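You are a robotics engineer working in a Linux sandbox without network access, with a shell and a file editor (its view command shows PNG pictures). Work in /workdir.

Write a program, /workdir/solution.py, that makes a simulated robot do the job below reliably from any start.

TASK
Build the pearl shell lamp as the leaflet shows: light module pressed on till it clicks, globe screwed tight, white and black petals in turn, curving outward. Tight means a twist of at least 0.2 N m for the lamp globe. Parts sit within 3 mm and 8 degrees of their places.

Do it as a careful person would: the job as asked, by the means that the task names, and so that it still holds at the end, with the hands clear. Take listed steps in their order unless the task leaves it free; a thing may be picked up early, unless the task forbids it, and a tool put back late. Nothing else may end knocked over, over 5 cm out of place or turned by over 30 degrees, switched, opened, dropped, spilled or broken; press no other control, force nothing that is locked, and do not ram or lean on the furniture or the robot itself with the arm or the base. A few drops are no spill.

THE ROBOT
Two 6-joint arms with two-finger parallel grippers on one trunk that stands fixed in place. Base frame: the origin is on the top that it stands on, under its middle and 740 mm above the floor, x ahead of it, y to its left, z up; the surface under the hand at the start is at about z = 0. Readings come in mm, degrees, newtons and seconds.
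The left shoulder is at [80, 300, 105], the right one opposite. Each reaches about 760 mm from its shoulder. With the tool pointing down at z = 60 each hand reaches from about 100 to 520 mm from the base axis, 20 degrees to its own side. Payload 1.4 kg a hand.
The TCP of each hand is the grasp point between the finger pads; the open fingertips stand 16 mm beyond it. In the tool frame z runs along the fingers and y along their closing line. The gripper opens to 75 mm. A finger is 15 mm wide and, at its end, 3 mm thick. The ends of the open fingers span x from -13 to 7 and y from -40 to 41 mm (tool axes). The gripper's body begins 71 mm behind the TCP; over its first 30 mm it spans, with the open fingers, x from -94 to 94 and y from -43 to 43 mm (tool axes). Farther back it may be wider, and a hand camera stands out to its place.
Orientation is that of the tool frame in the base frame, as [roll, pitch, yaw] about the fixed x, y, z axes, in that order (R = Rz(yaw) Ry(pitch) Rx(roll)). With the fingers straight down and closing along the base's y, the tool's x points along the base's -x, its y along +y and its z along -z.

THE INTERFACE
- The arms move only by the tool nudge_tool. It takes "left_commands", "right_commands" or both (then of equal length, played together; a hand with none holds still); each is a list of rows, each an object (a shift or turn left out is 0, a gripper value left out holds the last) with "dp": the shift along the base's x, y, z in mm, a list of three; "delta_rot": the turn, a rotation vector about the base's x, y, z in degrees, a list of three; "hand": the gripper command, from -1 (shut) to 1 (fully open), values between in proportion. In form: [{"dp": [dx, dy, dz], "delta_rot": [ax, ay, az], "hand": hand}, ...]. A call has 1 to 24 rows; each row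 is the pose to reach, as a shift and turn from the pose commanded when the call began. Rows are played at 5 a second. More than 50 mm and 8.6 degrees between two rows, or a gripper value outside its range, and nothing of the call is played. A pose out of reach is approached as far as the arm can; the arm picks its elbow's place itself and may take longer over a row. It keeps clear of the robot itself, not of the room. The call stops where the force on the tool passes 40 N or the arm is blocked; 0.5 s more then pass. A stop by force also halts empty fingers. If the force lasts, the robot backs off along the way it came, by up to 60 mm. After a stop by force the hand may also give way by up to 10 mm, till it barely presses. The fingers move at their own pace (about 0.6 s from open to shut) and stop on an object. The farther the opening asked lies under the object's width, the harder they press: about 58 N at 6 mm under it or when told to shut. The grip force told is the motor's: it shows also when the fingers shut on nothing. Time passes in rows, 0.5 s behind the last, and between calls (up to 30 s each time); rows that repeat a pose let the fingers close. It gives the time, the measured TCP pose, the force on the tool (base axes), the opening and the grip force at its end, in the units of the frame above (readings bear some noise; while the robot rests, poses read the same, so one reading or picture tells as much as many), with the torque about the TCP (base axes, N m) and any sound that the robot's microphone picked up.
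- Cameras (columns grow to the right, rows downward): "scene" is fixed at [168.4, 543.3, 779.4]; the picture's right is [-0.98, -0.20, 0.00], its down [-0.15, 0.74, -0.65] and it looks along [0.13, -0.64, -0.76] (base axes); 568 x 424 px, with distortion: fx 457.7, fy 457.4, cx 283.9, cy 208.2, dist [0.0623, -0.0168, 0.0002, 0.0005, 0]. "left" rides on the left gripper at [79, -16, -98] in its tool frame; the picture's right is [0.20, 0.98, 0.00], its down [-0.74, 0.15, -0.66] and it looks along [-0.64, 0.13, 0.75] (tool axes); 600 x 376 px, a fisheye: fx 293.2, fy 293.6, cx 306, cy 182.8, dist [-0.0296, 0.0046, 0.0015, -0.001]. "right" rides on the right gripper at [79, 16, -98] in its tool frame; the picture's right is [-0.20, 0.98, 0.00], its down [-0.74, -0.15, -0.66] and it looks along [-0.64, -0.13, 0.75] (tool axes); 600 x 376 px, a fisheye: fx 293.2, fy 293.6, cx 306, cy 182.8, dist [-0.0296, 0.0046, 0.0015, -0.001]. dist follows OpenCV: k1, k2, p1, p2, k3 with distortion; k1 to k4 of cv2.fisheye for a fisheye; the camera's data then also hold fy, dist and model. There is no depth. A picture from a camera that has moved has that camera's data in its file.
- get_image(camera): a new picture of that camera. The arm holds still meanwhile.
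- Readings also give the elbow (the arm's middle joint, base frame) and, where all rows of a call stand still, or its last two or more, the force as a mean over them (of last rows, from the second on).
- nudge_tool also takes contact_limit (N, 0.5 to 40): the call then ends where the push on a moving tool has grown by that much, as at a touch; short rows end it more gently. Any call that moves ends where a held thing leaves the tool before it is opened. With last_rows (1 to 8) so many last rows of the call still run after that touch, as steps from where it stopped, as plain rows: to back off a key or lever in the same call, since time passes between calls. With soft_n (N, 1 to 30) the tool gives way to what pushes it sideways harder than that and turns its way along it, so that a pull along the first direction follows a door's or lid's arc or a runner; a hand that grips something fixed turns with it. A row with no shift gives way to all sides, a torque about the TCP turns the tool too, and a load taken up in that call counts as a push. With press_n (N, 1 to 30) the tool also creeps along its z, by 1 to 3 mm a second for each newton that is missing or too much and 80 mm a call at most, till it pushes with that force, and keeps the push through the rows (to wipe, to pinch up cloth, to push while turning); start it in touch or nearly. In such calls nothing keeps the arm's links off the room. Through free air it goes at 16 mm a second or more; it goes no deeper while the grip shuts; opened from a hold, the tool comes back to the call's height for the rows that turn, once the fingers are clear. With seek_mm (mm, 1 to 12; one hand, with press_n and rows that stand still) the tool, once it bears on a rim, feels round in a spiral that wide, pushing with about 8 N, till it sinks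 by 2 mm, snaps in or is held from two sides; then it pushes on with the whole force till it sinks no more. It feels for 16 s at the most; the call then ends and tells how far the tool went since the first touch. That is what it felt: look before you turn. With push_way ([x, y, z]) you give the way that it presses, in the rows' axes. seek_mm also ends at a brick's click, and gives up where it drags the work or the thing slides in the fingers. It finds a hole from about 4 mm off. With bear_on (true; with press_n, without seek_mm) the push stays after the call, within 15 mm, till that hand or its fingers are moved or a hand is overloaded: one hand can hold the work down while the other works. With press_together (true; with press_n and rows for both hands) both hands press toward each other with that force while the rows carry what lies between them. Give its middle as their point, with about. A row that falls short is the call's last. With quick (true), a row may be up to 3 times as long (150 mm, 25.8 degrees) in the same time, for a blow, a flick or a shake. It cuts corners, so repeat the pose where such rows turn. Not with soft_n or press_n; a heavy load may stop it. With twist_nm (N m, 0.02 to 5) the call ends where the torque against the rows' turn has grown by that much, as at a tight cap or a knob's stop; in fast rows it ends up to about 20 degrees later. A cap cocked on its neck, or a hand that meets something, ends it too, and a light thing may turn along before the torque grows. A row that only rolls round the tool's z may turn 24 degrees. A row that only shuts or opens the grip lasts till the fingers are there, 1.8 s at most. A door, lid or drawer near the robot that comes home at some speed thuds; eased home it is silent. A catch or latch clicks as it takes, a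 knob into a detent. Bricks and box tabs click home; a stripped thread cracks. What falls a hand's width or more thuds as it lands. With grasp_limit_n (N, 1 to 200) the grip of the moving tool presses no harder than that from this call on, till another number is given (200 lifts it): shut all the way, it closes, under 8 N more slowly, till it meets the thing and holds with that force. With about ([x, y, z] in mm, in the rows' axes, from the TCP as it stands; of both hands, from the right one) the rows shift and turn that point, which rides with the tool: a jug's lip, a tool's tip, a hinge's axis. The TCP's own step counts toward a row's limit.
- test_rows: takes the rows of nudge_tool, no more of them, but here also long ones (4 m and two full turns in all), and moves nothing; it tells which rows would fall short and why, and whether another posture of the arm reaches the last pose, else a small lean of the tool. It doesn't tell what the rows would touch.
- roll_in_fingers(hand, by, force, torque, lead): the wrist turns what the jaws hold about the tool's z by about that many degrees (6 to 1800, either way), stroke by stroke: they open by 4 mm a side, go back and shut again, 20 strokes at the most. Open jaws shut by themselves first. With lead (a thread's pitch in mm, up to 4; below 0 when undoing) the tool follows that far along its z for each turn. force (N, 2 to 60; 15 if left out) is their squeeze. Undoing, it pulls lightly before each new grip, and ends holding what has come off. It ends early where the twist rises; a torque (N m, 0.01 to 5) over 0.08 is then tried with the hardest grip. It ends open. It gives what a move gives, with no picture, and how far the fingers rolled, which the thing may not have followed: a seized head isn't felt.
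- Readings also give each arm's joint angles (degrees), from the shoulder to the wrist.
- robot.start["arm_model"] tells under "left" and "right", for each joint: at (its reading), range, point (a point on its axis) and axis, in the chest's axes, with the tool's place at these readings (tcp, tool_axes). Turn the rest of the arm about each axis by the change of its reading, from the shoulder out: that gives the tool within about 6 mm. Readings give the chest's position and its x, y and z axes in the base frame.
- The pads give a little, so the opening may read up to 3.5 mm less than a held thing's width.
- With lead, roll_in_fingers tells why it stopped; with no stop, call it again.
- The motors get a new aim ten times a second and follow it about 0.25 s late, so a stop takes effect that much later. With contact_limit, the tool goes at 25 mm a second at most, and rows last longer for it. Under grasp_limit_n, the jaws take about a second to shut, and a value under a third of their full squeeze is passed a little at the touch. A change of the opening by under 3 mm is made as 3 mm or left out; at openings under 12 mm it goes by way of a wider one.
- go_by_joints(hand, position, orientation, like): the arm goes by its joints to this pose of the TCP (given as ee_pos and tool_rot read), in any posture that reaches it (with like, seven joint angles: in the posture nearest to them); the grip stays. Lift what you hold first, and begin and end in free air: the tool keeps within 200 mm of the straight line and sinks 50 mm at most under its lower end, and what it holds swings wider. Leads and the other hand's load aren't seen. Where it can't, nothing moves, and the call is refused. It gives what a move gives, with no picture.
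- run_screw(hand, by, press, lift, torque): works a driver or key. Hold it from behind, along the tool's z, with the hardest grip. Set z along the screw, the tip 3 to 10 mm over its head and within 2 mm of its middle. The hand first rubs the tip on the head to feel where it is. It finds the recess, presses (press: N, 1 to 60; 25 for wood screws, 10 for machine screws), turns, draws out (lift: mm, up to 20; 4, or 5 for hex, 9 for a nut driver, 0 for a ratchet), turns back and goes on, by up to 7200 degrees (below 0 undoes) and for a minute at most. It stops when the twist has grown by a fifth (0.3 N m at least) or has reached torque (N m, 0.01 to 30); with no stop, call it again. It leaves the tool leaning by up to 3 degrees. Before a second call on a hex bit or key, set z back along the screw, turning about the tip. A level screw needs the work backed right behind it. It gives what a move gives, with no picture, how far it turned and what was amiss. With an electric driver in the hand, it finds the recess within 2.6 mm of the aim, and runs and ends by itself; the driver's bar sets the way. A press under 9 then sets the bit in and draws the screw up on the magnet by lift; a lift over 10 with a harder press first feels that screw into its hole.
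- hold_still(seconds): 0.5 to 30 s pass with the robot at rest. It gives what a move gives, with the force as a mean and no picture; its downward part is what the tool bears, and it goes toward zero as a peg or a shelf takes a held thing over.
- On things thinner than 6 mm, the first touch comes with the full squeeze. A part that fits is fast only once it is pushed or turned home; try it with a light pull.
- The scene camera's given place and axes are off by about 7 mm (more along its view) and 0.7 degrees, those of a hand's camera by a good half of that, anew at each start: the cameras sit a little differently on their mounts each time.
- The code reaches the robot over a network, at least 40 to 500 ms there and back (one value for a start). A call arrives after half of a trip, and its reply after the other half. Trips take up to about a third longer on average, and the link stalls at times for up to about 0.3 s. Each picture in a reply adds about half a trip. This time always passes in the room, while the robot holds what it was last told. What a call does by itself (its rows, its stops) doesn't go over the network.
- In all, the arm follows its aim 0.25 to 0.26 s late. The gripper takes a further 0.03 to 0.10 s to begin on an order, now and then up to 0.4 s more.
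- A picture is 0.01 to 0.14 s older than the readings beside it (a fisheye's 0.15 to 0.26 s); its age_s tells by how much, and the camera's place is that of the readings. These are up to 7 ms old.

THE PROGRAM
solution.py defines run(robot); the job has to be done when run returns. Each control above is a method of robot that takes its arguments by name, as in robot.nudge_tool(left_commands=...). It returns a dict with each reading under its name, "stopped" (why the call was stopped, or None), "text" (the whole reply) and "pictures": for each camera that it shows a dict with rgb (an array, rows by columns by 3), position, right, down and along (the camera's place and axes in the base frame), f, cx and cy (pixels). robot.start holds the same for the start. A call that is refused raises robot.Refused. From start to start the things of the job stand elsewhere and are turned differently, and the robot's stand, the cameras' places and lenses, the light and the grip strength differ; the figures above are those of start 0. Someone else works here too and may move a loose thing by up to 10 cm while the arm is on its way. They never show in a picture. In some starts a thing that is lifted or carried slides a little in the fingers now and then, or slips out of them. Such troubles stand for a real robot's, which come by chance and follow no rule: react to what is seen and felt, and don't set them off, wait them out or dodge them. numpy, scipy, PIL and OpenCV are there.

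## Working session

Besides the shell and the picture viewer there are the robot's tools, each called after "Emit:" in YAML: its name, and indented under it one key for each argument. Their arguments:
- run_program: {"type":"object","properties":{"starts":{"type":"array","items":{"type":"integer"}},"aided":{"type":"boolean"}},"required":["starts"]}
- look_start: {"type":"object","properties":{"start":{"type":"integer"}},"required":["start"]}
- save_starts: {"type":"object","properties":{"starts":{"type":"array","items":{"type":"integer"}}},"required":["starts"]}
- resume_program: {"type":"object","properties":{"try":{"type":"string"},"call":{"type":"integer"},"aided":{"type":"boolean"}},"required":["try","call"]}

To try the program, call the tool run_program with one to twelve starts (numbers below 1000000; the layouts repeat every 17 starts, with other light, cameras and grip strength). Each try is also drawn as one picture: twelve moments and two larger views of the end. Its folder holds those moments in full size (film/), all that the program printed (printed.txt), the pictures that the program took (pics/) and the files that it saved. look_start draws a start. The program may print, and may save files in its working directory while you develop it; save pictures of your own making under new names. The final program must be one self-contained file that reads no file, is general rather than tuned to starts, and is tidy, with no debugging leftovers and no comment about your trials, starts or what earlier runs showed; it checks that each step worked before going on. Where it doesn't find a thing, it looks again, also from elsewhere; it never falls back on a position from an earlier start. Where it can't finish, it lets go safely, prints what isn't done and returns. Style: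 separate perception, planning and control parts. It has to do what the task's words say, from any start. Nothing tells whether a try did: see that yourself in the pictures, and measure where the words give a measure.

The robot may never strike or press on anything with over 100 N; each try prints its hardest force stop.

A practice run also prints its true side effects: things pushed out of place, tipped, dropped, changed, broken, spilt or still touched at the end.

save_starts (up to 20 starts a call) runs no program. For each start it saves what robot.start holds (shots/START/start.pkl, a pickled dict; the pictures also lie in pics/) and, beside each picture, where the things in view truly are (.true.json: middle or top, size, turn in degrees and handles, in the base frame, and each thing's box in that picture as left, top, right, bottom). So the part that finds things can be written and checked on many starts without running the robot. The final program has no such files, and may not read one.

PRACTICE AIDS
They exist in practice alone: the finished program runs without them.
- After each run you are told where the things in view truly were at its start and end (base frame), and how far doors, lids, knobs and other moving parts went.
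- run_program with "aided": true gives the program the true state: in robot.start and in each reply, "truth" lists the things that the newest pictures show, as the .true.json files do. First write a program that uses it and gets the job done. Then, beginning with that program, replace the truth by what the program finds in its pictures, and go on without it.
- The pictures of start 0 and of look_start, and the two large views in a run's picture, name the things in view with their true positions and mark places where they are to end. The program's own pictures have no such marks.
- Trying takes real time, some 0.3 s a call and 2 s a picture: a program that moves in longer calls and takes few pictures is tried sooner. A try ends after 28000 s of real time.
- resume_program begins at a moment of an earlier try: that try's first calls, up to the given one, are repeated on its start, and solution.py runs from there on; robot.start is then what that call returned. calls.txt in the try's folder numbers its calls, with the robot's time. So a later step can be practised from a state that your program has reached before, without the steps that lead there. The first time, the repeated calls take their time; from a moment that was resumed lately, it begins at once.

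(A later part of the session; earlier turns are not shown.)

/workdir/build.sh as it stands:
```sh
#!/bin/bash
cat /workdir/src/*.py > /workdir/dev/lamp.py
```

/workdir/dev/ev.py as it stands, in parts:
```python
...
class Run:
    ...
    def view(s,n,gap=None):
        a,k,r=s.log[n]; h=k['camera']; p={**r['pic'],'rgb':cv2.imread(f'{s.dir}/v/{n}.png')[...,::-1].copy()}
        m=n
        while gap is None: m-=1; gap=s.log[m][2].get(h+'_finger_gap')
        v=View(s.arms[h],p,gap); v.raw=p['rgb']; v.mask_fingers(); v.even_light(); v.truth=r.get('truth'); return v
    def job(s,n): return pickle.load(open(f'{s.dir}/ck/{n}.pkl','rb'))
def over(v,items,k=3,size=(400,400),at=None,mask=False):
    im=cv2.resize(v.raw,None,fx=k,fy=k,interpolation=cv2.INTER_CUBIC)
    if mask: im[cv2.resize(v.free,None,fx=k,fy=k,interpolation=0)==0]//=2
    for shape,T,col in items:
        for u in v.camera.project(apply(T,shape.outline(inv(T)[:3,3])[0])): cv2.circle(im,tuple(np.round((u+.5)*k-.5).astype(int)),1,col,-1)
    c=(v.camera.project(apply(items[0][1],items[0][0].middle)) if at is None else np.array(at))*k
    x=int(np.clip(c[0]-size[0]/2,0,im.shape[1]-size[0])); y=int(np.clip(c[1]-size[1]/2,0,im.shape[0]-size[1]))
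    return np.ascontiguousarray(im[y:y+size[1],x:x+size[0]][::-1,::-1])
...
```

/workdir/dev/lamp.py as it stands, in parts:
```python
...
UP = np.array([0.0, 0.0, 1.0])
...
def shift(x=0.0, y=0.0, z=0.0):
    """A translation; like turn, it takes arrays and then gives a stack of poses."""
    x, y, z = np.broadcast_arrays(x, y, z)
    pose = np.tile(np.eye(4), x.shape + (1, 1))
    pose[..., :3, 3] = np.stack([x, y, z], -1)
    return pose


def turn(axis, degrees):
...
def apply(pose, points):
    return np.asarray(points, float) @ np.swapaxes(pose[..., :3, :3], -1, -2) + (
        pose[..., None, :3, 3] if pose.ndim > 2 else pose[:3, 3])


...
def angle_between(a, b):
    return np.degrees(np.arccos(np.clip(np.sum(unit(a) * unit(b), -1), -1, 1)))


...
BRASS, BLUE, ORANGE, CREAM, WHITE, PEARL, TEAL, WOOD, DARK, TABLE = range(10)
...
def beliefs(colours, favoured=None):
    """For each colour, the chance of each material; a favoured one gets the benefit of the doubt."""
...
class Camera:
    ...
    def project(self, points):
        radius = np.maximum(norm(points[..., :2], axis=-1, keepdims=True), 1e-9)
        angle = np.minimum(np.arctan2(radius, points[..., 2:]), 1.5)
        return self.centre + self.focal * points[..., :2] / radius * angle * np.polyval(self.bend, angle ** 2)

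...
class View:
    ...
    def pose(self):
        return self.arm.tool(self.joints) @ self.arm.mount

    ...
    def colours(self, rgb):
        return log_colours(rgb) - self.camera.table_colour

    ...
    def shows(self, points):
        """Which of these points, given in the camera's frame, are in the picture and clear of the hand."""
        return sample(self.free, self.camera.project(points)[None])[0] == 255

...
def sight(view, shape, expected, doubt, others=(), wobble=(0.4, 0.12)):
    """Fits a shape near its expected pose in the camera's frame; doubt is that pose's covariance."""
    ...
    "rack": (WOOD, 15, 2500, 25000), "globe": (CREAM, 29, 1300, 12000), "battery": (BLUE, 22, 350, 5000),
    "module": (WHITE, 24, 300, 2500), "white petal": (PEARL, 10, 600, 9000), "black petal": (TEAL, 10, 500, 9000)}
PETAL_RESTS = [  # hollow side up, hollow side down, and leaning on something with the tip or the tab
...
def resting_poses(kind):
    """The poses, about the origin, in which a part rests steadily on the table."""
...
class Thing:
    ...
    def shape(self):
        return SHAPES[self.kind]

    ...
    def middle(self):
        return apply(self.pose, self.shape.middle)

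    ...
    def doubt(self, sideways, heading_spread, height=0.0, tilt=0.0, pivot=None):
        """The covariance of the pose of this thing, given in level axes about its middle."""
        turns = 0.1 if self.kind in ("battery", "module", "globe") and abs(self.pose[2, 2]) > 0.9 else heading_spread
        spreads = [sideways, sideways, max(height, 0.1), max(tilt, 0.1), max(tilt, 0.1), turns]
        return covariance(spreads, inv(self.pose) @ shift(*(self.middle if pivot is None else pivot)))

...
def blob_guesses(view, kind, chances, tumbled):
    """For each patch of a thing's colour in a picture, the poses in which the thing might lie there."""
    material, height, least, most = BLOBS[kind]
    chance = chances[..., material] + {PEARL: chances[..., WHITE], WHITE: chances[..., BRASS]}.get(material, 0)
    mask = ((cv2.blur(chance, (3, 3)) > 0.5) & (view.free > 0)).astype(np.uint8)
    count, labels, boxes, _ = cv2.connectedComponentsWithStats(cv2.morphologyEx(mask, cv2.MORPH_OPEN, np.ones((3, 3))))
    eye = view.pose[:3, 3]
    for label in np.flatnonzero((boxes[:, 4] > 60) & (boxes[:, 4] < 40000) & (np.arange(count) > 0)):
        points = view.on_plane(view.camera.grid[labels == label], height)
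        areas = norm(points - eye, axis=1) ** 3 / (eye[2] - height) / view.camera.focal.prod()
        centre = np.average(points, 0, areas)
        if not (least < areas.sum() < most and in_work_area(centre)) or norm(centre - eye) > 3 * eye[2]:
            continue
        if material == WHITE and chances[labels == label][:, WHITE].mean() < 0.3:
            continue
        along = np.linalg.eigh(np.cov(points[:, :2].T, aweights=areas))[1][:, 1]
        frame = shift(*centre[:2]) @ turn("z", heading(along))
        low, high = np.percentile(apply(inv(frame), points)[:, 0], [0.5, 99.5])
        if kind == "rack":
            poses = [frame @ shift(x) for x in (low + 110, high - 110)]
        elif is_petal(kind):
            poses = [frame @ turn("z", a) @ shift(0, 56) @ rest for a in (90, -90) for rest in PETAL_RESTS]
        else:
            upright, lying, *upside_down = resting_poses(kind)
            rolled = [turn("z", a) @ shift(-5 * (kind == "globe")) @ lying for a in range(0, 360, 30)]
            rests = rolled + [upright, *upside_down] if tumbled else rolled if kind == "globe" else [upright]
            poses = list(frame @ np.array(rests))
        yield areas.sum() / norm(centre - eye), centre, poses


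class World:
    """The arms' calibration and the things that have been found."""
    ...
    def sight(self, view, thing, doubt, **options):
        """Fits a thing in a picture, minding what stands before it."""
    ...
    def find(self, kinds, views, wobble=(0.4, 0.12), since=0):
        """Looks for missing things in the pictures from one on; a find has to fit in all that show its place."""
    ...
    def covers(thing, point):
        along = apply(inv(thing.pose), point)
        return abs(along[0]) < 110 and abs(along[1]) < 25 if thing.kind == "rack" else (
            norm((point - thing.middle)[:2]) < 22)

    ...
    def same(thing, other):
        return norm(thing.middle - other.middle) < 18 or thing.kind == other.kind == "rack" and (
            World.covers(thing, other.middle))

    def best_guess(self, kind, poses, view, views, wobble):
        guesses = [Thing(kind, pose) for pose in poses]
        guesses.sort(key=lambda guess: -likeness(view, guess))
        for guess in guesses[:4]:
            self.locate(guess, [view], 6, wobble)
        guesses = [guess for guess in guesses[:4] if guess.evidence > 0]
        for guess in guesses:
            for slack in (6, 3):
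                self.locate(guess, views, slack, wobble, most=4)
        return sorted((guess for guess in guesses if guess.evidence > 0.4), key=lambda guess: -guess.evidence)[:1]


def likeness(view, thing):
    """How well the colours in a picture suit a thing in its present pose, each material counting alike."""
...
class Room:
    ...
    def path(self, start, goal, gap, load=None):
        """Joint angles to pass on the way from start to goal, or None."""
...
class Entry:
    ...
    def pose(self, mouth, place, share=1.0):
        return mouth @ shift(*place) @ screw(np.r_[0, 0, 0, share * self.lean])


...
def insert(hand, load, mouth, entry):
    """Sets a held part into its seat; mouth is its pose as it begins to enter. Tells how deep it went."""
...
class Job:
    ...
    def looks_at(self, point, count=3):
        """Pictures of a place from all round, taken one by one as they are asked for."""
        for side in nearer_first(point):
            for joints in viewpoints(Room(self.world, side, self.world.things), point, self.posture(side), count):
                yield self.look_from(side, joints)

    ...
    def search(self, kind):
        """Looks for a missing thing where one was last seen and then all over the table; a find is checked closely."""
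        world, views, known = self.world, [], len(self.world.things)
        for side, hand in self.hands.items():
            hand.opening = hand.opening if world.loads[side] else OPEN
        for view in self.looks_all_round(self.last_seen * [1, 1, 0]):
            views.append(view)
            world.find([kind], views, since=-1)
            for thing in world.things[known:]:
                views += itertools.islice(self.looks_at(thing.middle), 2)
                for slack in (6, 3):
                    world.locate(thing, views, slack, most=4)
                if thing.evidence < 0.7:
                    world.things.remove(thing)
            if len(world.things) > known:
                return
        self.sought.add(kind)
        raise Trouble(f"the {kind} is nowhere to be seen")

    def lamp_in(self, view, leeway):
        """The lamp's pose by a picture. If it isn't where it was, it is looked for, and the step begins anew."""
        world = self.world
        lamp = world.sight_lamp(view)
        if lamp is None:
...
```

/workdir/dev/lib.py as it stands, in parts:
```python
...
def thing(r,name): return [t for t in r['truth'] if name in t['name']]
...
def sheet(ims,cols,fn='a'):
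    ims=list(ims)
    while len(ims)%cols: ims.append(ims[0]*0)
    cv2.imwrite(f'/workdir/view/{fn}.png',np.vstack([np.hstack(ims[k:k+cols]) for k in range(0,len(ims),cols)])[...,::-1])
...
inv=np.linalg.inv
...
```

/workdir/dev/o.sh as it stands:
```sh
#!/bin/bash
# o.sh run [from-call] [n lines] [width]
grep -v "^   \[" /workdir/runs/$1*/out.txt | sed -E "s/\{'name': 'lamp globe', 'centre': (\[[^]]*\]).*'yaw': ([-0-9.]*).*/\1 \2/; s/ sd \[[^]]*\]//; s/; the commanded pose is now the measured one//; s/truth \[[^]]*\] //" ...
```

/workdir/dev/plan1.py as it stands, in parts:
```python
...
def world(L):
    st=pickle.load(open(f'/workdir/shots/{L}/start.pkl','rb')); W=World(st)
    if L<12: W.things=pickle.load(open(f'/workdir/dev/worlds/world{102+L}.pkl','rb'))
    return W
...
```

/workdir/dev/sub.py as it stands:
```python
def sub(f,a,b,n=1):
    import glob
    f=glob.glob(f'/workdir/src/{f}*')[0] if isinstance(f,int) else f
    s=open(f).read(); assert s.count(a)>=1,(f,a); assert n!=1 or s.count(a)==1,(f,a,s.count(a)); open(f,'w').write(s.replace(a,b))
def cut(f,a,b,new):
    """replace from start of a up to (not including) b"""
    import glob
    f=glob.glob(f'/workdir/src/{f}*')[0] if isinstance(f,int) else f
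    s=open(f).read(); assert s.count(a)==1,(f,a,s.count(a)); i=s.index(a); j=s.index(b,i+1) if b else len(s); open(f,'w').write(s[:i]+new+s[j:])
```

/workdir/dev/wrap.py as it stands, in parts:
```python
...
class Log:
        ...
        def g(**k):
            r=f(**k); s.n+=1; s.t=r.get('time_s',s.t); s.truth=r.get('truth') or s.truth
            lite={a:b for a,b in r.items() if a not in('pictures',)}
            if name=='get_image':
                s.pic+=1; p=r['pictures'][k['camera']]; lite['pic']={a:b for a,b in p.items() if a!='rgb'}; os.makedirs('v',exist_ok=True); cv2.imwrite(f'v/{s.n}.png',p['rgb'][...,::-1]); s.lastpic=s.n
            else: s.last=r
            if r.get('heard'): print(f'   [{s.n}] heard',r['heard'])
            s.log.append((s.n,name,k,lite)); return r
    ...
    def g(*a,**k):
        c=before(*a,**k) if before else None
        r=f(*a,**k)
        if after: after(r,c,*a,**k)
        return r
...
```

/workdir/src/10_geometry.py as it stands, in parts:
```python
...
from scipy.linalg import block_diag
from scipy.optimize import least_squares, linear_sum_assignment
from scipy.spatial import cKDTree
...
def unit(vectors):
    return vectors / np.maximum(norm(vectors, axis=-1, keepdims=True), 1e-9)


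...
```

```bash
cd /workdir; sed -n 75,338p src/20_vision.py
```

```text
        angle = np.minimum(np.arctan2(radius, points[..., 2:]), 1.5)
        return self.centre + self.focal * points[..., :2] / radius * angle * np.polyval(self.bend, angle ** 2)

    def rays(self, pixels):
        flat = (pixels - self.centre) / self.focal
        angle = bent = np.maximum(norm(flat, axis=-1, keepdims=True), 1e-9)
        for _ in range(5):
            angle = bent / np.polyval(self.bend, angle ** 2)
        return np.concatenate([flat / bent * np.sin(angle), np.cos(angle)], -1)


class ArmModel:
    """Where a hand and its camera truly are for given joint readings.

    The unknowns are six joint offsets, a shift of the arm, the sag of three joints and the camera's mount.
    """

    EXPECTED = np.r_[0, -0.1, -0.45, 0, 0, 0, 2.3, 0, 3.5, 0.85, 0.75, 0.1, 0, 0, 0, -0.3, 0.1, 0]
    SPREAD = np.r_[0.5, 0.4, 0.5, 2.5, 1.8, 3.5, 1.8, 1.5, 1.5, 0.25, 0.35, 0.3, 4, 4, 4, 0.3, 0.3, 0.3]
    MOUNT = np.array([78.5, -16.3, -97.7])

    def __init__(self, side, start):
        self.side, self.sign = side, SIDES[side]
        self.camera = Camera(start["pictures"][side])
        self.told_mount = inv(read_pose(start, side)) @ picture_pose(start["pictures"][side])
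        self.start_joints = inverse_kinematics(self.sign, read_pose(start, side))
        self.values = self.EXPECTED.copy()

    @property
    def mount(self):
        return make_pose(self.MOUNT * [1, self.sign, 1], self.told_mount[:3, :3]) @ screw(self.values[12:])

    def errors(self, joints):
        """True joint angles minus their readings."""
        lean, forearm, hand = (np.radians(np.sum(joints[..., 1:k], -1)) for k in (2, 3, 4))
        wrist = np.sin(hand)
        elbow = 0.7 * np.sin(forearm - 0.24) + 0.3 * wrist
        shoulder = 0.6 * (np.sin(lean) + elbow)
        sag = np.stack([shoulder, elbow, wrist], -1) * self.values[9:12]
        return self.values[:6] + np.concatenate([0 * sag[..., :1], sag, 0 * sag[..., :2]], -1)

    @property
    def origin(self):
        """The arm's shift; where the arm starts, its readings put the tool about right."""
        read, true = link_poses(self.sign, self.start_joints + [0 * self.values[:6], self.values[:6]])[-1][:, :3, 3]
        return shift(*(self.values[6:9] + read - true))

    def links(self, joints):
        origin = self.origin
        return [origin @ pose for pose in link_poses(self.sign, joints + self.errors(joints))]

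    def tool(self, joints):
        return self.links(joints)[-1]

    def joints_for(self, tool):
        joints = inverse_kinematics(self.sign, inv(self.origin) @ tool)
        return joints - self.errors(joints - self.errors(joints))


class View:
    """One picture of a hand's camera."""

    def __init__(self, arm, picture, gap):
        self.arm, self.camera, self.gap = arm, arm.camera, gap
        self.rgb = cv2.GaussianBlur(np.ascontiguousarray(picture["rgb"]), (0, 0), 0.7)
        self.joints = inverse_kinematics(arm.sign, picture_pose(picture) @ inv(arm.told_mount))
        self.free = self.camera.field.copy()

    @property
    def pose(self):
        return self.arm.tool(self.joints) @ self.arm.mount

    def mask_fingers(self):
        between = np.linspace(0, 1, 5)[:, None, None]
        cover = np.zeros_like(self.free)
        for finger in finger_shapes(self.gap):
            rings = apply(inv(self.arm.mount), finger.points).reshape(-1, 4, 3)
            for upper, lower in zip(rings, rings[1:]):
                pixels = self.camera.project(upper + between * (lower - upper)).reshape(-1, 2)
                cv2.fillConvexPoly(cover, cv2.convexHull(np.round(pixels).astype(np.int32)), 255)
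        self.free[cv2.dilate(cover, np.ones((5, 5), np.uint8)) > 0] = 0

    def even_light(self):
        """Takes out shade and bright patches, going by the table around each place."""
        colours = self.colours(self.rgb[2::4, 2::4])
        table = (norm(colours[..., 1:], axis=2) < 0.035) & (abs(colours[..., 0] + 0.15) < 0.45)
        table = (table & (self.free[2::4, 2::4] > 0)).astype(np.float32)
        shade = cv2.GaussianBlur(table * colours[..., 0], (0, 0), 7) / (cv2.GaussianBlur(table, (0, 0), 7) + 0.05)
        gain = np.exp(-cv2.resize(shade, self.rgb.shape[1::-1]))[..., None]
        self.rgb = np.clip((self.rgb + np.float32(8)) * gain - 7.5, 0, 255).astype(np.uint8)

    def colours(self, rgb):
        return log_colours(rgb) - self.camera.table_colour

    def on_plane(self, rays, height):
        """Where rays of this camera meet a level plane; far away for those that don't."""
        pose = self.pose
        rays = rays @ pose[:3, :3].T
        return pose[:3, 3] + rays * (height - pose[2, 3]) / np.minimum(rays[..., 2:], -1e-3)

    def shows(self, points):
        """Which of these points, given in the camera's frame, are in the picture and clear of the hand."""
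        return sample(self.free, self.camera.project(points)[None])[0] == 255

    @cached_property
    def slots(self):
        """The rays to dark marks on an orange ground, and the marks' areas."""
        red = self.rgb[..., 0].astype(np.float32)
        ground = cv2.morphologyEx(red, cv2.MORPH_CLOSE, np.ones((19, 19), np.uint8))
        count, labels, boxes, _ = cv2.connectedComponentsWithStats((red < 0.6 * ground).astype(np.uint8))
        marks = []
        for label, (left, top, width, height, area) in enumerate(boxes):
            window = np.s_[top - 4:top + height + 4, left - 4:left + width + 4]
            if not 8 <= area <= 900 or min(left, top) < 4 or self.free[window].min() == 0:
                continue
            near, gap, far = (cv2.dilate((labels[window] == label).astype(np.uint8), np.ones((k, k), np.uint8)) > 0
                              for k in (3, 5, 7))
            around = self.colours(self.rgb[window][far & ~gap])
            if np.mean(beliefs(around)[:, ORANGE] > 0.3) < 0.75:
                continue
            light, dark = np.median(red[window][far & ~gap]), np.percentile(red[window][labels[window] == label], 40)
            weight = np.clip(((light - red[window]) / max(light - dark, 1) - 0.2) / 0.6, 0, 1) * near
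            rows, columns = np.indices(weight.shape)
            size = max(weight.sum(), 1)
            marks.append([left - 4 + np.sum(weight * columns) / size, top - 4 + np.sum(weight * rows) / size, size])
        marks = np.reshape(marks, (-1, 3))
        return self.camera.rays(marks[:, :2]), marks[:, 2]

    @cached_property
    def lights(self):
        """The rays to small yellow marks."""
        _, red, blue = np.moveaxis(self.colours(self.rgb), -1, 0)
        yellow = (blue < -0.4) & (red < 0.05 - 0.2 * blue) & (self.free > 0)
        _, _, boxes, centres = cv2.connectedComponentsWithStats(yellow.astype(np.uint8))
        return self.camera.rays(centres[(boxes[:, 4] > 6) & (boxes[:, 4] < 200)])


def learn_table_colour(views):
    """Sets the colour that a camera's pictures are compared with."""
    colours = []
    for view in views:
        x, y, _ = np.moveaxis(view.on_plane(view.camera.grid[::4, ::4], 0), -1, 0)
        table = (view.free[::4, ::4] > 0) & (x > 80) & (x < 470) & (abs(y) < 500)
        colours.append(log_colours(view.rgb[::4, ::4][table]))
    colours, camera = np.concatenate(colours), views[0].camera
    for width in (0.2, 0.07):
        alike = norm((colours - camera.table_colour) * [0.2, 1, 1], axis=1) < width
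        if alike.any():
            camera.table_colour = np.median(colours[alike], 0)


# ---- fitting a shape's outline in one picture ----

def covariance(spreads, frame):
    """The covariance of a thing's pose, from spreads along and about the axes of a frame within the thing."""
    rotation = frame[:3, :3]
    lever = np.cross(frame[:3, 3], rotation.T).T * np.pi / 180
    carry = np.block([[rotation, lever], [np.zeros((3, 3)), rotation]]) * spreads
    return carry @ carry.T


def find_edges(view, pixels, normals, materials, reach):
    """How far along each normal its material ends, and how clear that is (0 to 1).

    Petals mirror what is around them, so a white one also ends where it gets warmer, a black one where it gets lighter.
    """
    offsets = np.arange(-np.ceil(reach) - 3.5, np.ceil(reach) + 3.6, 0.5)
    track = pixels[:, None] + offsets[:, None] * normals[:, None]
    colours = view.colours(sample(view.rgb, track))
    belief = np.take_along_axis(beliefs(colours, materials[:, None]), materials[:, None, None], 2)[..., 0]
    bright, warm = colours[..., 0], colours[..., 1] - colours[..., 2]
    shiny = (np.clip(1 - warm / 0.55, 0, 1) * (bright > -0.9) * (materials[:, None] == PEARL)
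             + np.clip(np.minimum(-0.7 - 2.5 * bright, 3 - 3 * warm), 0, 1) * (materials[:, None] == TEAL))
    total = np.cumsum(np.pad([belief, shiny], ((0, 0), (0, 0), (1, 0))), 2)
    mean = (total[..., 5:] - total[..., :-5]) / 5
    drop = np.maximum(mean[..., :-8] - mean[..., 8:], 0).max(0)
    change = (colours[:, 8:-4] - colours[:, 4:-8]) * [1, 2, 2]
    contrast = norm(change * np.exp(colours[:, 6:-6, :1]), axis=2)
    free = cv2.erode(sample(view.free, track), np.ones((1, 7), np.uint8))[:, 6:-6] == 255
    offsets = offsets[6:-6]
    best = 1 + np.argmax((drop * np.sqrt(contrast) * free * np.exp(-0.5 * (offsets / reach) ** 2))[:, 1:-1], 1)
    rows = np.arange(len(best))
    before, peak, after = (np.sqrt(drop[rows, best + k]) * contrast[rows, best + k] for k in (-1, 0, 1))
    fine = np.clip(0.25 * (before - after) / np.minimum(before - 2 * peak + after, -1e-6), -0.4, 0.4)
    return offsets[best] + fine, np.clip(2.5 * drop[rows, best] - 0.4, 0, 1) * free[rows, best]


@dataclass(eq=False)
class Sighting:
    """What one picture tells of a thing's pose in the camera's frame."""

    arm: ArmModel
    joints: np.ndarray
    pose: np.ndarray
    weights: np.ndarray = field(default_factory=lambda: np.zeros((6, 6)))
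    offset: np.ndarray = field(default_factory=lambda: np.zeros(6))
    seen: float = 0.0  # the share of the outline that is in view
    match: float = 0.0  # the share of that which was found
    marks: int = 0  # how many of the base's slots or of the module's lights were found

    @property
    def quality(self):
        return max(self.match * min(self.seen / 0.25, 1), min(self.marks / 5, 1))

    @property
    def good(self):
        return self.quality > 0.5


def unhidden(points, pose, others):
    """Which points of a shape at this pose lie behind none of the other shapes."""
    hidden = np.zeros(len(points), bool)
    for other, other_pose in others:
        hidden |= other.hides(inv(other_pose)[:3, 3], apply(inv(other_pose) @ pose, points))
    return ~hidden


def outline_terms(view, shape, pose, reach, others):
    """Points of the outline, the ways out of it, how far out the edges were found, and how clearly."""
    points, steps, outward, materials = shape.outline(inv(pose)[:3, 3])
    if len(points) < 8:
        return None
    visible = view.shows(apply(pose, points)) & unhidden(points, pose, others)
    if visible.sum() < 8:
        return None
    points, steps, outward, materials = points[visible], steps[visible], outward[visible], materials[visible]
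    placed = apply(pose, points)
    pixels = view.camera.project(placed)
    normals = unit(view.camera.project(apply(pose, points + 0.1 * outward)) - pixels)
    offsets, clarity = find_edges(view, pixels, normals, materials, reach)
    found = view.camera.rays(pixels + offsets[:, None] * normals) @ pose[:3, :3]
    misses = view.camera.focal[0] * np.sum(outward * (found - unit(placed) @ pose[:3, :3]), 1)
    lengths = norm(view.camera.project(apply(pose, points + steps)) - pixels, axis=1)
    return points, outward, misses, clarity, np.minimum(lengths / 5, 1), visible.mean()


def slot_terms(view, pose, reach):
    """The same for the middles of those of the base's slots that show in full, with two ways for each."""
    points = apply(turn("z", np.arange(6) * 60.0), [[SLOT_RING, 0, BASE_TOP]])[:, 0]
    (found, areas), focal, terms = view.slots, view.camera.focal[0], []
    for point, offset in zip(points, points - inv(pose)[:3, 3]):
        ray = unit(offset)
        area = SLOT_AREA * -ray[2] * (focal / norm(offset)) ** 2 / np.sinc(np.arccos(found[:, 2]) / np.pi)
        misses = focal * (found @ pose[:3, :3] - ray)[(areas > 0.85 * area) & (areas < 1.2 * area + 8)]
        if len(misses) and norm(misses, axis=1).min() < reach:
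            across = unit(np.cross(ray, UP))
            terms += [np.r_[point, way, way @ misses[norm(misses, axis=1).argmin()]]
                      for way in (across, np.cross(ray, across))]
    terms = np.reshape(terms, (-1, 7))
    return terms[:, :3], terms[:, 3:6], terms[:, 6]


def light_terms(view, pose, reach):
    """The same for the ring of lights on the module's top, with one way for each."""
    eye, found = inv(pose)[:3, 3], view.lights @ pose[:3, :3]
    outward = unit((eye + found * (LIGHT_HEIGHT - eye[2]) / np.minimum(found[:, 2:], -0.1)) * [1, 1, 0])
    points = LIGHT_RING * outward + LIGHT_HEIGHT * UP
    ways, misses = unit(np.cross(np.cross(UP, outward), points - eye)), found - unit(points - eye)
    near = (view.camera.focal[0] * norm(misses, axis=1) < reach) & (found[:, 2] < -0.1)
    return points[near], ways[near], view.camera.focal[0] * np.sum(ways * misses, 1)[near]


MARK_TERMS = {SHAPES["base"]: slot_terms, SHAPES["module"]: light_terms}
```

```bash
cd /workdir/dev; export OMP_NUM_THREADS=1 OPENBLAS_NUM_THREADS=1; sed -n 8,58p ../src/20_vision.py; cat > md.py <<'EOF'
from ev import *
import lamp,copy
def pics(run,ck,last):
    R=Run(run); out=[]
    for n in range(ck,last):
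        if n not in R.log or R.log[n][0]!='get_image': continue
        v=R.view(n); v.n=n; out.append(v)
    return R,out
if __name__=='__main__':
  for run,ck,last in (('052_start167',90,135),('051_start141',138,200),('051_start147',133,200)):
    R,V=pics(run,ck,last); W=R.job(ck).world
    for v in V:
        T=[t for t in v.truth if t['name']=='light module']
        if not T: continue
        t=T[0]; c=np.array(t['centre'],float)
        if not v.shows(apply(inv(v.pose),c[None]))[0] or norm(c-v.pose[:3,3])>450: continue
        th=Thing('module',shift(*c[:2],24)@turn('x',180)); lk=likeness(v,th); s=W.sight(v,th,th.doubt(4,4,2,1))
        ch=beliefs(v.colours(v.rgb)); G=list(blob_guesses(v,'module',ch,True)); d=[f'{norm((g[1]-c)[:2]):.0f}' for g in G]
        print(run[-3:],v.n,t['centre'],t['tilt'],'dist %.0f'%norm(c-v.pose[:3,3]),'blobs',d,'lk %.2f seen %.2f match %.2f'%(lk,s.seen,s.match))
EOF
ls ../runs/051_start141/ck ../runs/051_start147/ck | tr '\n' ' '; python3 md.py
```

```text
    (BRASS, 0.15, 0.120, -0.420, 0.20, 0.030, 0.090), (BRASS, -0.31, 0.195, -0.700, 0.30, 0.032, 0.140),
    (BRASS, -0.73, 0.273, -0.945, 0.20, 0.040, 0.140), (BRASS, -1.35, 0.520, -1.020, 0.24, 0.110, 0.230),
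    (BLUE, -0.23, -0.177, 0.309, 0.30, 0.051, 0.060), (BLUE, -0.51, -0.343, 0.476, 0.32, 0.058, 0.050),
    (BLUE, -0.57, -0.519, 0.589, 0.30, 0.066, 0.040),
    (ORANGE, 0.13, 0.151, -0.048, 0.17, 0.041, 0.048), (ORANGE, -0.10, 0.245, -0.187, 0.17, 0.025, 0.050),
    (ORANGE, -0.28, 0.305, -0.353, 0.20, 0.022, 0.065), (ORANGE, -0.45, 0.356, -0.546, 0.22, 0.024, 0.070),
    (CREAM, 0.34, 0.009, -0.090, 0.14, 0.011, 0.023), (CREAM, 0.08, 0.037, -0.138, 0.22, 0.015, 0.027),
    (WHITE, 0.43, -0.030, 0.040, 0.12, 0.012, 0.024), (WHITE, 0.40, -0.012, -0.010, 0.11, 0.014, 0.035),
    (PEARL, 0.53, -0.074, 0.103, 0.13, 0.020, 0.016), (PEARL, 0.27, -0.062, 0.066, 0.16, 0.028, 0.022),
    (PEARL, 0.00, -0.060, 0.065, 0.16, 0.022, 0.022),
    (TEAL, -0.42, -0.135, 0.116, 0.22, 0.041, 0.053), (TEAL, -0.88, -0.240, 0.110, 0.20, 0.046, 0.040),
    (TEAL, -0.95, -0.150, 0.190, 0.17, 0.044, 0.040), (TEAL, -1.05, -0.357, 0.048, 0.18, 0.079, 0.040),
    (WOOD, 0.19, 0.099, -0.231, 0.15, 0.012, 0.022), (WOOD, 0.07, 0.082, -0.189, 0.30, 0.012, 0.021),
    (WOOD, -0.39, 0.126, -0.281, 0.20, 0.016, 0.036),
    (DARK, -0.85, -0.044, 0.093, 0.25, 0.024, 0.032), (DARK, -1.20, -0.011, 0.052, 0.28, 0.032, 0.040),
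    (TABLE, 0.00, 0.000, 0.000, 0.10, 0.010, 0.014), (TABLE, -0.25, 0.005, -0.008, 0.22, 0.016, 0.022)],
    np.float32)
STRANGE_COLOUR = 1.0  # the likelihood of a colour that belongs to no known material


def beliefs(colours, favoured=None):
    """For each colour, the chance of each material; a favoured one gets the benefit of the doubt."""
    mean, weight = SWATCHES[:, 1:4], SWATCHES[:, 4:] ** -2
    flat = colours.reshape(-1, 3)
    distance = flat ** 2 @ weight.T - 2 * flat @ (mean * weight).T + np.sum(mean ** 2 * weight, 1)
    tail = 1 / (1 + distance / 12) ** 2
    member = (SWATCHES[:, :1] == np.arange(TABLE + 1)) * np.sqrt(weight.prod(1))[:, None].astype(np.float32)
    likelihood = (tail * tail * tail * tail @ member).reshape(colours.shape[:-1] + (-1,))
    if favoured is not None:
        likelihood *= 1 + 4 * (favoured[..., None] == np.arange(TABLE + 1))
    return likelihood / (likelihood.sum(-1, keepdims=True) + STRANGE_COLOUR)


def log_colours(rgb):
    red, green, blue = np.moveaxis(np.log(rgb.astype(np.float32) + 8), -1, 0)
    return np.stack([(red + green + blue) / 3, red - green, blue - green], -1)


def sample(image, pixels):
    pixels = pixels.astype(np.float32)
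    return cv2.remap(image, pixels[..., 0], pixels[..., 1], cv2.INTER_LINEAR)


def picture_pose(picture):
    axes = np.array([picture["right"], picture["down"], picture["along"]]).T
    return make_pose(picture["position"], Rotation.from_matrix(axes).as_matrix())


def read_pose(reply, side):
    rotation = Rotation.from_euler("xyz", reply[side + "_tool_rot"], degrees=True)
    return make_pose(reply[side + "_ee_pos"], rotation.as_matrix())
../runs/051_start141/ck: 0.pkl 100.pkl 121.pkl 131.pkl 138.pkl 42.pkl 53.pkl 60.pkl 74.pkl 84.pkl  ../runs/051_start147/ck: 0.pkl 114.pkl 126.pkl 133.pkl 42.pkl 52.pkl 59.pkl 68.pkl 79.pkl 96.pkl 167 101 [186.0, 107.0, 12.0] 180 dist 228 blobs [] lk 0.22 seen 0.47 match 0.91
167 105 [186.0, 107.0, 12.0] 180 dist 247 blobs [] lk 0.76 seen 1.00 match 0.96
167 108 [186.0, 107.0, 12.0] 180 dist 192 blobs [] lk 0.42 seen 0.53 match 0.91
167 112 [186.0, 107.0, 12.0] 180 dist 293 blobs ['233'] lk 0.41 seen 1.00 match 0.93
141 141 [156.0, -39.0, 12.0] 180 dist 272 blobs [] lk 0.24 seen 1.00 match 1.00
141 144 [156.0, -39.0, 12.0] 180 dist 257 blobs [] lk 0.27 seen 1.00 match 0.98
141 147 [156.0, -39.0, 12.0] 180 dist 295 blobs [] lk 0.25 seen 1.00 match 0.86
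141 154 [156.0, -39.0, 12.0] 180 dist 183 blobs ['66', '410'] lk 0.24 seen 1.00 match 0.83
147 143 [449.0, 402.0, 12.0] 180 dist 288 blobs [] lk 0.47 seen 0.75 match 0.93
147 148 [449.0, 402.0, 12.0] 180 dist 276 blobs ['139'] lk 0.33 seen 1.00 match 0.98
```

```bash
cd /workdir; sed -n 1,32p src/10_geometry.py; cat > /tmp/e5.py <<'EOF'
import sys; sys.path.insert(0,'/workdir/dev')
from sub import *
cut(25,'    chance = chances[..., material] + {PEARL','    eye = view.pose[:3, 3]','''    kin = {PEARL: [WHITE], WHITE: [BRASS, PEARL] if tumbled else [BRASS]}.get(material, [])
    mask = (cv2.blur(chances[..., [material, *kin]].sum(-1), (3, 3)) > 0.5) & (view.free > 0)
    mask = (binary_fill_holes(mask) if material == WHITE else mask).astype(np.uint8)
    count, labels, boxes, _ = cv2.connectedComponentsWithStats(cv2.morphologyEx(mask, cv2.MORPH_OPEN, np.ones((3, 3))))
''')
sub(25,'''        if material == WHITE and chances[labels == label][:, WHITE].mean() < 0.3:''','''        if material == WHITE and chances[labels == label][:, WHITE].mean() < (0.03 if tumbled else 0.3):''')
sub(25,'''        else:
            upright, lying, *upside_down''','''        elif kind == "module" and tumbled:
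            away = unit((centre - eye) * [1, 1, 0])
            poses = [shift(*far * away) @ frame @ rest for far in (0, 7, 14) for rest in resting_poses(kind)[::2]]
        else:
            upright, lying, *upside_down''')
sub(25,'''        return sorted((guess for guess in guesses if guess.evidence > 0.4), key=lambda guess: -guess.evidence)[:1]''',
'''        guesses = [guess for guess in guesses if guess.evidence > 0.4]
        return sorted(guesses, key=lambda guess: -guess.evidence * (0.5 + likeness(view, guess)))[:1]''')
sub(25,'(WHITE, 24, 300, 2500)','(WHITE, 24, 300, 3200)')
sub(10,'from scipy.optimize','from scipy.ndimage import binary_fill_holes\nfrom scipy.optimize')
EOF
python3 /tmp/e5.py; ./build.sh; cd dev; cat > md2.py <<'EOF'
from md import *
for run,ck,last in (('052_start167',90,135),('051_start141',138,200),('051_start147',133,200),('052_start166',101,200)):
    R,V=pics(run,ck,last); W=R.job(ck).world; seen=[]; n0=len(W.things)
    for v in V:
        seen.append(v); W.find(['module'],seen,since=-1)
        for t in W.things[n0:]: print(run[-3:],v.n,t.middle.round(),'up %.0f'%t.pose[2,2],'ev %.2f'%t.evidence,[(x['centre'],x['tilt']) for x in v.truth if x['name']=='light module'])
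        del W.things[n0:]
EOF
export OMP_NUM_THREADS=1 OPENBLAS_NUM_THREADS=1; python3 md2.py
```

```text
"""Builds the pearl shell lamp: battery, light module, globe, white petals, black petals.

Lengths are in mm and angles in degrees. A pose is a 4 x 4 matrix in the base frame.
The file has five parts: geometry, perception, planning, control and the job itself.
"""
import heapq
import itertools
import re
from collections import Counter
from contextlib import suppress
from dataclasses import dataclass, field, replace
from functools import cached_property, lru_cache, partial

import cv2
import numpy as np
from numpy.linalg import inv, norm
from scipy.linalg import block_diag
from scipy.optimize import least_squares, linear_sum_assignment
from scipy.spatial import cKDTree
from scipy.spatial.distance import cdist
from scipy.spatial.transform import Rotation

# ======================================================================================
# GEOMETRY: poses, the arms' kinematics and the shapes of the things
# ======================================================================================

UP = np.array([0.0, 0.0, 1.0])
SIDES = {"left": 1.0, "right": -1.0}


def shift(x=0.0, y=0.0, z=0.0):
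    """A translation; like turn, it takes arrays and then gives a stack of poses."""
167 94 [189. 108.  12.] up -1 ev 0.48 [([186.0, 107.0, 12.0], 180)]
167 97 [188. 109.  12.] up 1 ev 0.50 [([186.0, 107.0, 12.0], 180)]
167 101 [189. 109.  12.] up -1 ev 0.82 [([186.0, 107.0, 12.0], 180)]
167 105 [189. 108.  12.] up -1 ev 1.78 [([186.0, 107.0, 12.0], 180)]
167 108 [188. 107.  12.] up -1 ev 2.23 [([186.0, 107.0, 12.0], 180)]
167 112 [186. 106.  12.] up -1 ev 2.60 [([186.0, 107.0, 12.0], 180)]
167 126 [393.  27.  12.] up 1 ev 0.63 [([186.0, 107.0, 12.0], 180)]
167 129 [396.  28.  12.] up 1 ev 0.75 [([186.0, 107.0, 12.0], 180)]
141 141 [152. -43.  12.] up -1 ev 1.00 [([156.0, -39.0, 12.0], 180)]
141 144 [152. -43.  12.] up -1 ev 1.96 [([156.0, -39.0, 12.0], 180)]
141 147 [152. -44.  12.] up -1 ev 2.53 [([156.0, -39.0, 12.0], 180)]
141 154 [151. -42.  12.] up -1 ev 3.42 [([156.0, -39.0, 12.0], 180)]
147 148 [447. 400.  12.] up -1 ev 1.91 [([449.0, 402.0, 12.0], 180)]
166 106 [ 279. -145.   12.] up -1 ev 0.53 []
166 110 [ 278. -145.   12.] up -1 ev 0.80 []
166 118 [ 279. -146.   12.] up -1 ev 1.27 []
166 123 [ 278. -146.   12.] up -1 ev 2.18 []
166 127 [ 278. -145.   12.] up -1 ev 2.62 []
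166 130 [ 277. -143.   12.] up -1 ev 2.95 []
166 135 [ 276. -143.   12.] up -1 ev 3.16 []
166 148 [ 276. -143.   12.] up -1 ev 3.19 []
166 157 [ 276. -143.   12.] up -1 ev 3.18 []
166 160 [ 276. -143.   12.] up -1 ev 3.23 []
166 163 [ 276. -143.   12.] up -1 ev 3.21 []
166 166 [386. 296.  12.] up 1 ev 0.56 []
166 191 [ 276. -143.   12.] up -1 ev 3.11 []
166 194 [ 276. -143.   12.] up -1 ev 3.16 []
166 197 [ 276. -143.   12.] up -1 ev 3.17 []
```

```bash
cd /workdir; cat > /tmp/e6.py <<'EOF'
import sys; sys.path.insert(0,'/workdir/dev')
from sub import *
cut(50,'''            for thing in world.things[known:]:
                views +=''','''        self.sought.add''','''            if len(world.things) > known:
                more = [look for thing in world.things[known:] for look in self.looks_at(thing.middle, 2)][:4]
                views += more
                del world.things[known:]
                world.find([kind], views, since=-1 - len(more))
                world.things[known:] = [thing for thing in world.things[known:] if thing.evidence > 0.7]
            if len(world.things) > known:
                return
''')
sub(50,'''more = [look for thing in world.things[known:] for look in self.looks_at(thing.middle, 2)][:4]''',
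'''more = [look for thing in world.things[known:]
                        for look in itertools.islice(self.looks_at(thing.middle), 2)]''')
cut(25,'''        return norm(thing.middle - other.middle) < 18''','''    def best_guess''','''        """Whether a find takes the place of another thing."""
        if thing.kind == other.kind == "rack":
            return World.covers(thing, other.middle)
        inside = norm(apply(other.pose, other.shape.skin) - thing.middle, axis=1).min() < 10
        return norm(thing.middle - other.middle) < 18 or inside and thing.kind in ("battery", "module", "globe")

''')
EOF
python3 /tmp/e6.py; ./build.sh; dev/o.sh 052_start169 0 3 200;  dev/o.sh 052_start169 620 14 200; ls runs/052_start169/ck | sort -n | tr '\n' ' '; cd dev;  cat > md3.py <<'EOF'
from md import *
R,V=pics('052_start169',0,43); W=R.job(42).world
for t in W.things: print(t.kind,t.middle.round(),'ev %.1f'%t.evidence,'tilt %.0f'%angle_between(t.pose[:3,2],UP))
T={tuple(t['centre']):t for v in V for t in v.truth}
for c,t in T.items(): print(t['name'],c,t['tilt'],t['yaw'])
EOF
export OMP_NUM_THREADS=1 OPENBLAS_NUM_THREADS=1; python3 md3.py
```

```text
[42 65s] survey: base [194.7 43.8] missing []
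[42 65s] base turn 0 yaw -76.0
[42 65s] PICK battery left cost 3.2 w 27.0 open 46 gc 0.0 at [256.6 516.6 20. ] down 0.
[620 1210s]  m92   go -3.0,11.0,6.6 at -3.2,9.2,5.9 r 20,15,0 st -0.5,-0.1,-0.5 Fz 1 
[622 1213s]  m88   go -3.0,11.0,-2.4 at -3.8,9.3,3.8 r 20,15,1 st -0.1,0.0,0.5 Fz 20 
[623 1214s]   raise -1.0
[625 1216s]  m85   go -3.0,1.2,6.6 at -3.9,1.8,5.1 r 20,15,0 st -0.1,0.1,-0.2 Fz -2 
[627 1218s]  m86   go -3.0,0.7,-2.4 at -3.9,0.9,0.3 r 20,15,-0 st 0.1,0.2,-0.4 Fz 8 
[629 1221s]  m95   go -2.9,0.4,-3.7 at -3.7,1.2,0.2 r 7,13,0 st 0.3,0.1,0.3 Fz 8 
[632 1225s]  m94   go 0.8,1.2,-3.8 at -2.6,0.3,0.4 r 7,13,0 st 0.4,0.2,0.9 Fz 10 
[635 1228s]  m95   go 1.9,0.3,-3.6 at -1.3,1.1,-3.1 r 7,14,-0 st 0.3,0.1,0.3 Fz 4 
[637 1232s]  m93   go -1.3,1.1,-10.1 at -1.5,1.7,-10.1 r 0,0,-0 st -0.8,-0.6,-0.9 Fz 2 
[639 1234s]  m93   go -1.5,1.7,-17.0 at -0.6,0.6,-12.4 r -0,-0,-0 st -0.1,-0.0,0.5 Fz 10 
[639 1234s]   planted 12.4
[643 1240s]   lamp True slots 3 seen 0.68 m 0.81 tilt 0 err [4.3 3. 2.2] dtilt 1.6
[643 1240s]   fitted black petal [ 0.6 0.9 3.2 -1.4 0.5 -1. ] seen 0.85 m 0.96 tilt 4 err [-0.4 -1.7 1. ] dtilt -4.0
[643 1240s] PICK black petal right cost 10.7 w 15.0 open 34.0 gc 1.5 at [ 504.7 -540.4 20.2] down 35.4
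0.pkl 42.pkl 52.pkl 70.pkl 81.pkl 102.pkl 113.pkl 123.pkl 139.pkl 161.pkl 230.pkl 241.pkl 256.pkl 316.pkl 328.pkl 344.pkl 383.pkl 395.pkl 411.pkl 440.pkl 470.pkl 495.pkl 505.pkl 512.pkl 524.pkl 541.pkl 575.pkl 588.pkl 605.pkl 643.pkl 739.pkl 817.pkl 895.pkl 978.pkl 1055.pkl 1126.pkl 1209.pkl 1286.pkl 1364.pkl base [195.  44.  31.] ev 3.2 tilt 0
rack [ 363. -120.    9.] ev 5.2 tilt 0
rack [364. 421.   9.] ev 3.6 tilt 0
globe [210. 251.  29.] ev 4.7 tilt 90
battery [257. 517.  20.] ev 2.5 tilt 0
module [122. -99.  12.] ev 3.7 tilt 0
white petal [453. 112.  11.] ev 8.2 tilt 109
white petal [439. 450.  11.] ev 3.6 tilt 108
white petal [215. 401.  11.] ev 2.9 tilt 108
black petal [ 249. -152.   11.] ev 5.4 tilt 109
black petal [355.  26.  16.] ev 7.4 tilt 90
black petal [ 505. -540.   20.] ev 0.6 tilt 95
lamp base (192.0, 44.0, 31.0) 0 164.0
lamp battery (254.0, 515.0, 20.0) 0 -19.0
white shell petal (437.0, 450.0, 10.0) 108 -56.0
white shell petal (214.0, 403.0, 10.0) 108 -32.0
white shell petal (452.0, 113.0, 10.0) 108 -23.0
black shell petal (364.0, -124.0, 17.0) 71 75.0
black shell petal (352.0, 27.0, 16.0) 90 -4.0
black shell petal (246.0, -150.0, 10.0) 108 8.0
light module (120.0, -99.0, 12.0) 0 -3.0
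lamp globe (207.0, 251.0, 29.0) 90 -17.0
polished half shell (610.0, -400.0, 6.0) 0 -20.0
polished half shell (670.0, -250.0, 6.0) 0 -90.0
leaflet (606.0, 373.0, 133.0) 0 -90.0
chipped propeller (456.0, -834.0, 26.0) 0 -90.0
```

```bash
cd /workdir/dev; cat > md3.py <<'EOF'
from md import *
R,V=pics('052_start169',0,43); W=R.job(42).world
c=np.array([364,-124,17.]); true=shift(*c)@turn('z',75)@turn('x',-71)@shift(0,-13.5,-49); true2=shift(*c)@turn('z',75)@turn('x',71)@shift(0,-13.5,-49)
tiles=[]; S=SHAPES['black petal']
for v in V:
    for cc in (c,np.array([505,-540,20.])):
        if not v.shows(apply(inv(v.pose),cc[None]))[0] or norm(cc-v.pose[:3,3])>480: continue
        ch=beliefs(v.colours(v.rgb)); G=list(blob_guesses(v,'black petal',ch,False)); d=[f'{norm((g[1]-cc)[:2]):.0f}' for g in G]
        o=''
        if cc is c:
            for T in (true,true2):
                th=Thing('black petal',T); s=W.sight(v,th,th.doubt(3,3,2,3)); o+=' lk %.2f seen %.2f m %.2f'%(likeness(v,th),s.seen,s.match)
        print(v.n,cc,'dist %.0f'%norm(cc-v.pose[:3,3]),d,o)
        u=v.camera.project(apply(inv(v.pose),cc)); v2=copy.copy(v); v2.raw=(np.stack([ch[...,TEAL],ch[...,WOOD],ch[...,DARK]],-1)*255).astype(np.uint8)
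        if len(tiles)<12: tiles+=[over(v,[],2,(260,220),at=u),over(v2,[],2,(260,220),at=u)]
lib.sheet(tiles,4)
EOF
export OMP_NUM_THREADS=1 OPENBLAS_NUM_THREADS=1; python3 md3.py
```

```text
16 [ 364. -124.   17.] dist 480 ['12', '138']  lk 0.86 seen 1.00 m 0.75 lk 0.26 seen 0.76 m 0.18
23 [ 505. -540.   20.] dist 388 ['439'] 
25 [ 505. -540.   20.] dist 477 ['67', '494'] 
29 [ 364. -124.   17.] dist 395 ['11', '465', '432']  lk 1.09 seen 1.00 m 0.90 lk 0.25 seen 0.74 m 0.13
33 [ 505. -540.   20.] dist 420 [] 
35 [ 364. -124.   17.] dist 425 ['141', '2', '120']  lk 1.62 seen 1.00 m 0.98 lk 0.68 seen 0.77 m 0.49
37 [ 364. -124.   17.] dist 389 ['123', '146', '8', '425']  lk 0.75 seen 1.00 m 0.91 lk 0.42 seen 0.71 m 0.22
39 [ 364. -124.   17.] dist 420 ['377', '126', '432', '15', '151']  lk 1.02 seen 1.00 m 0.82 lk 0.16 seen 0.74 m 0.12
```

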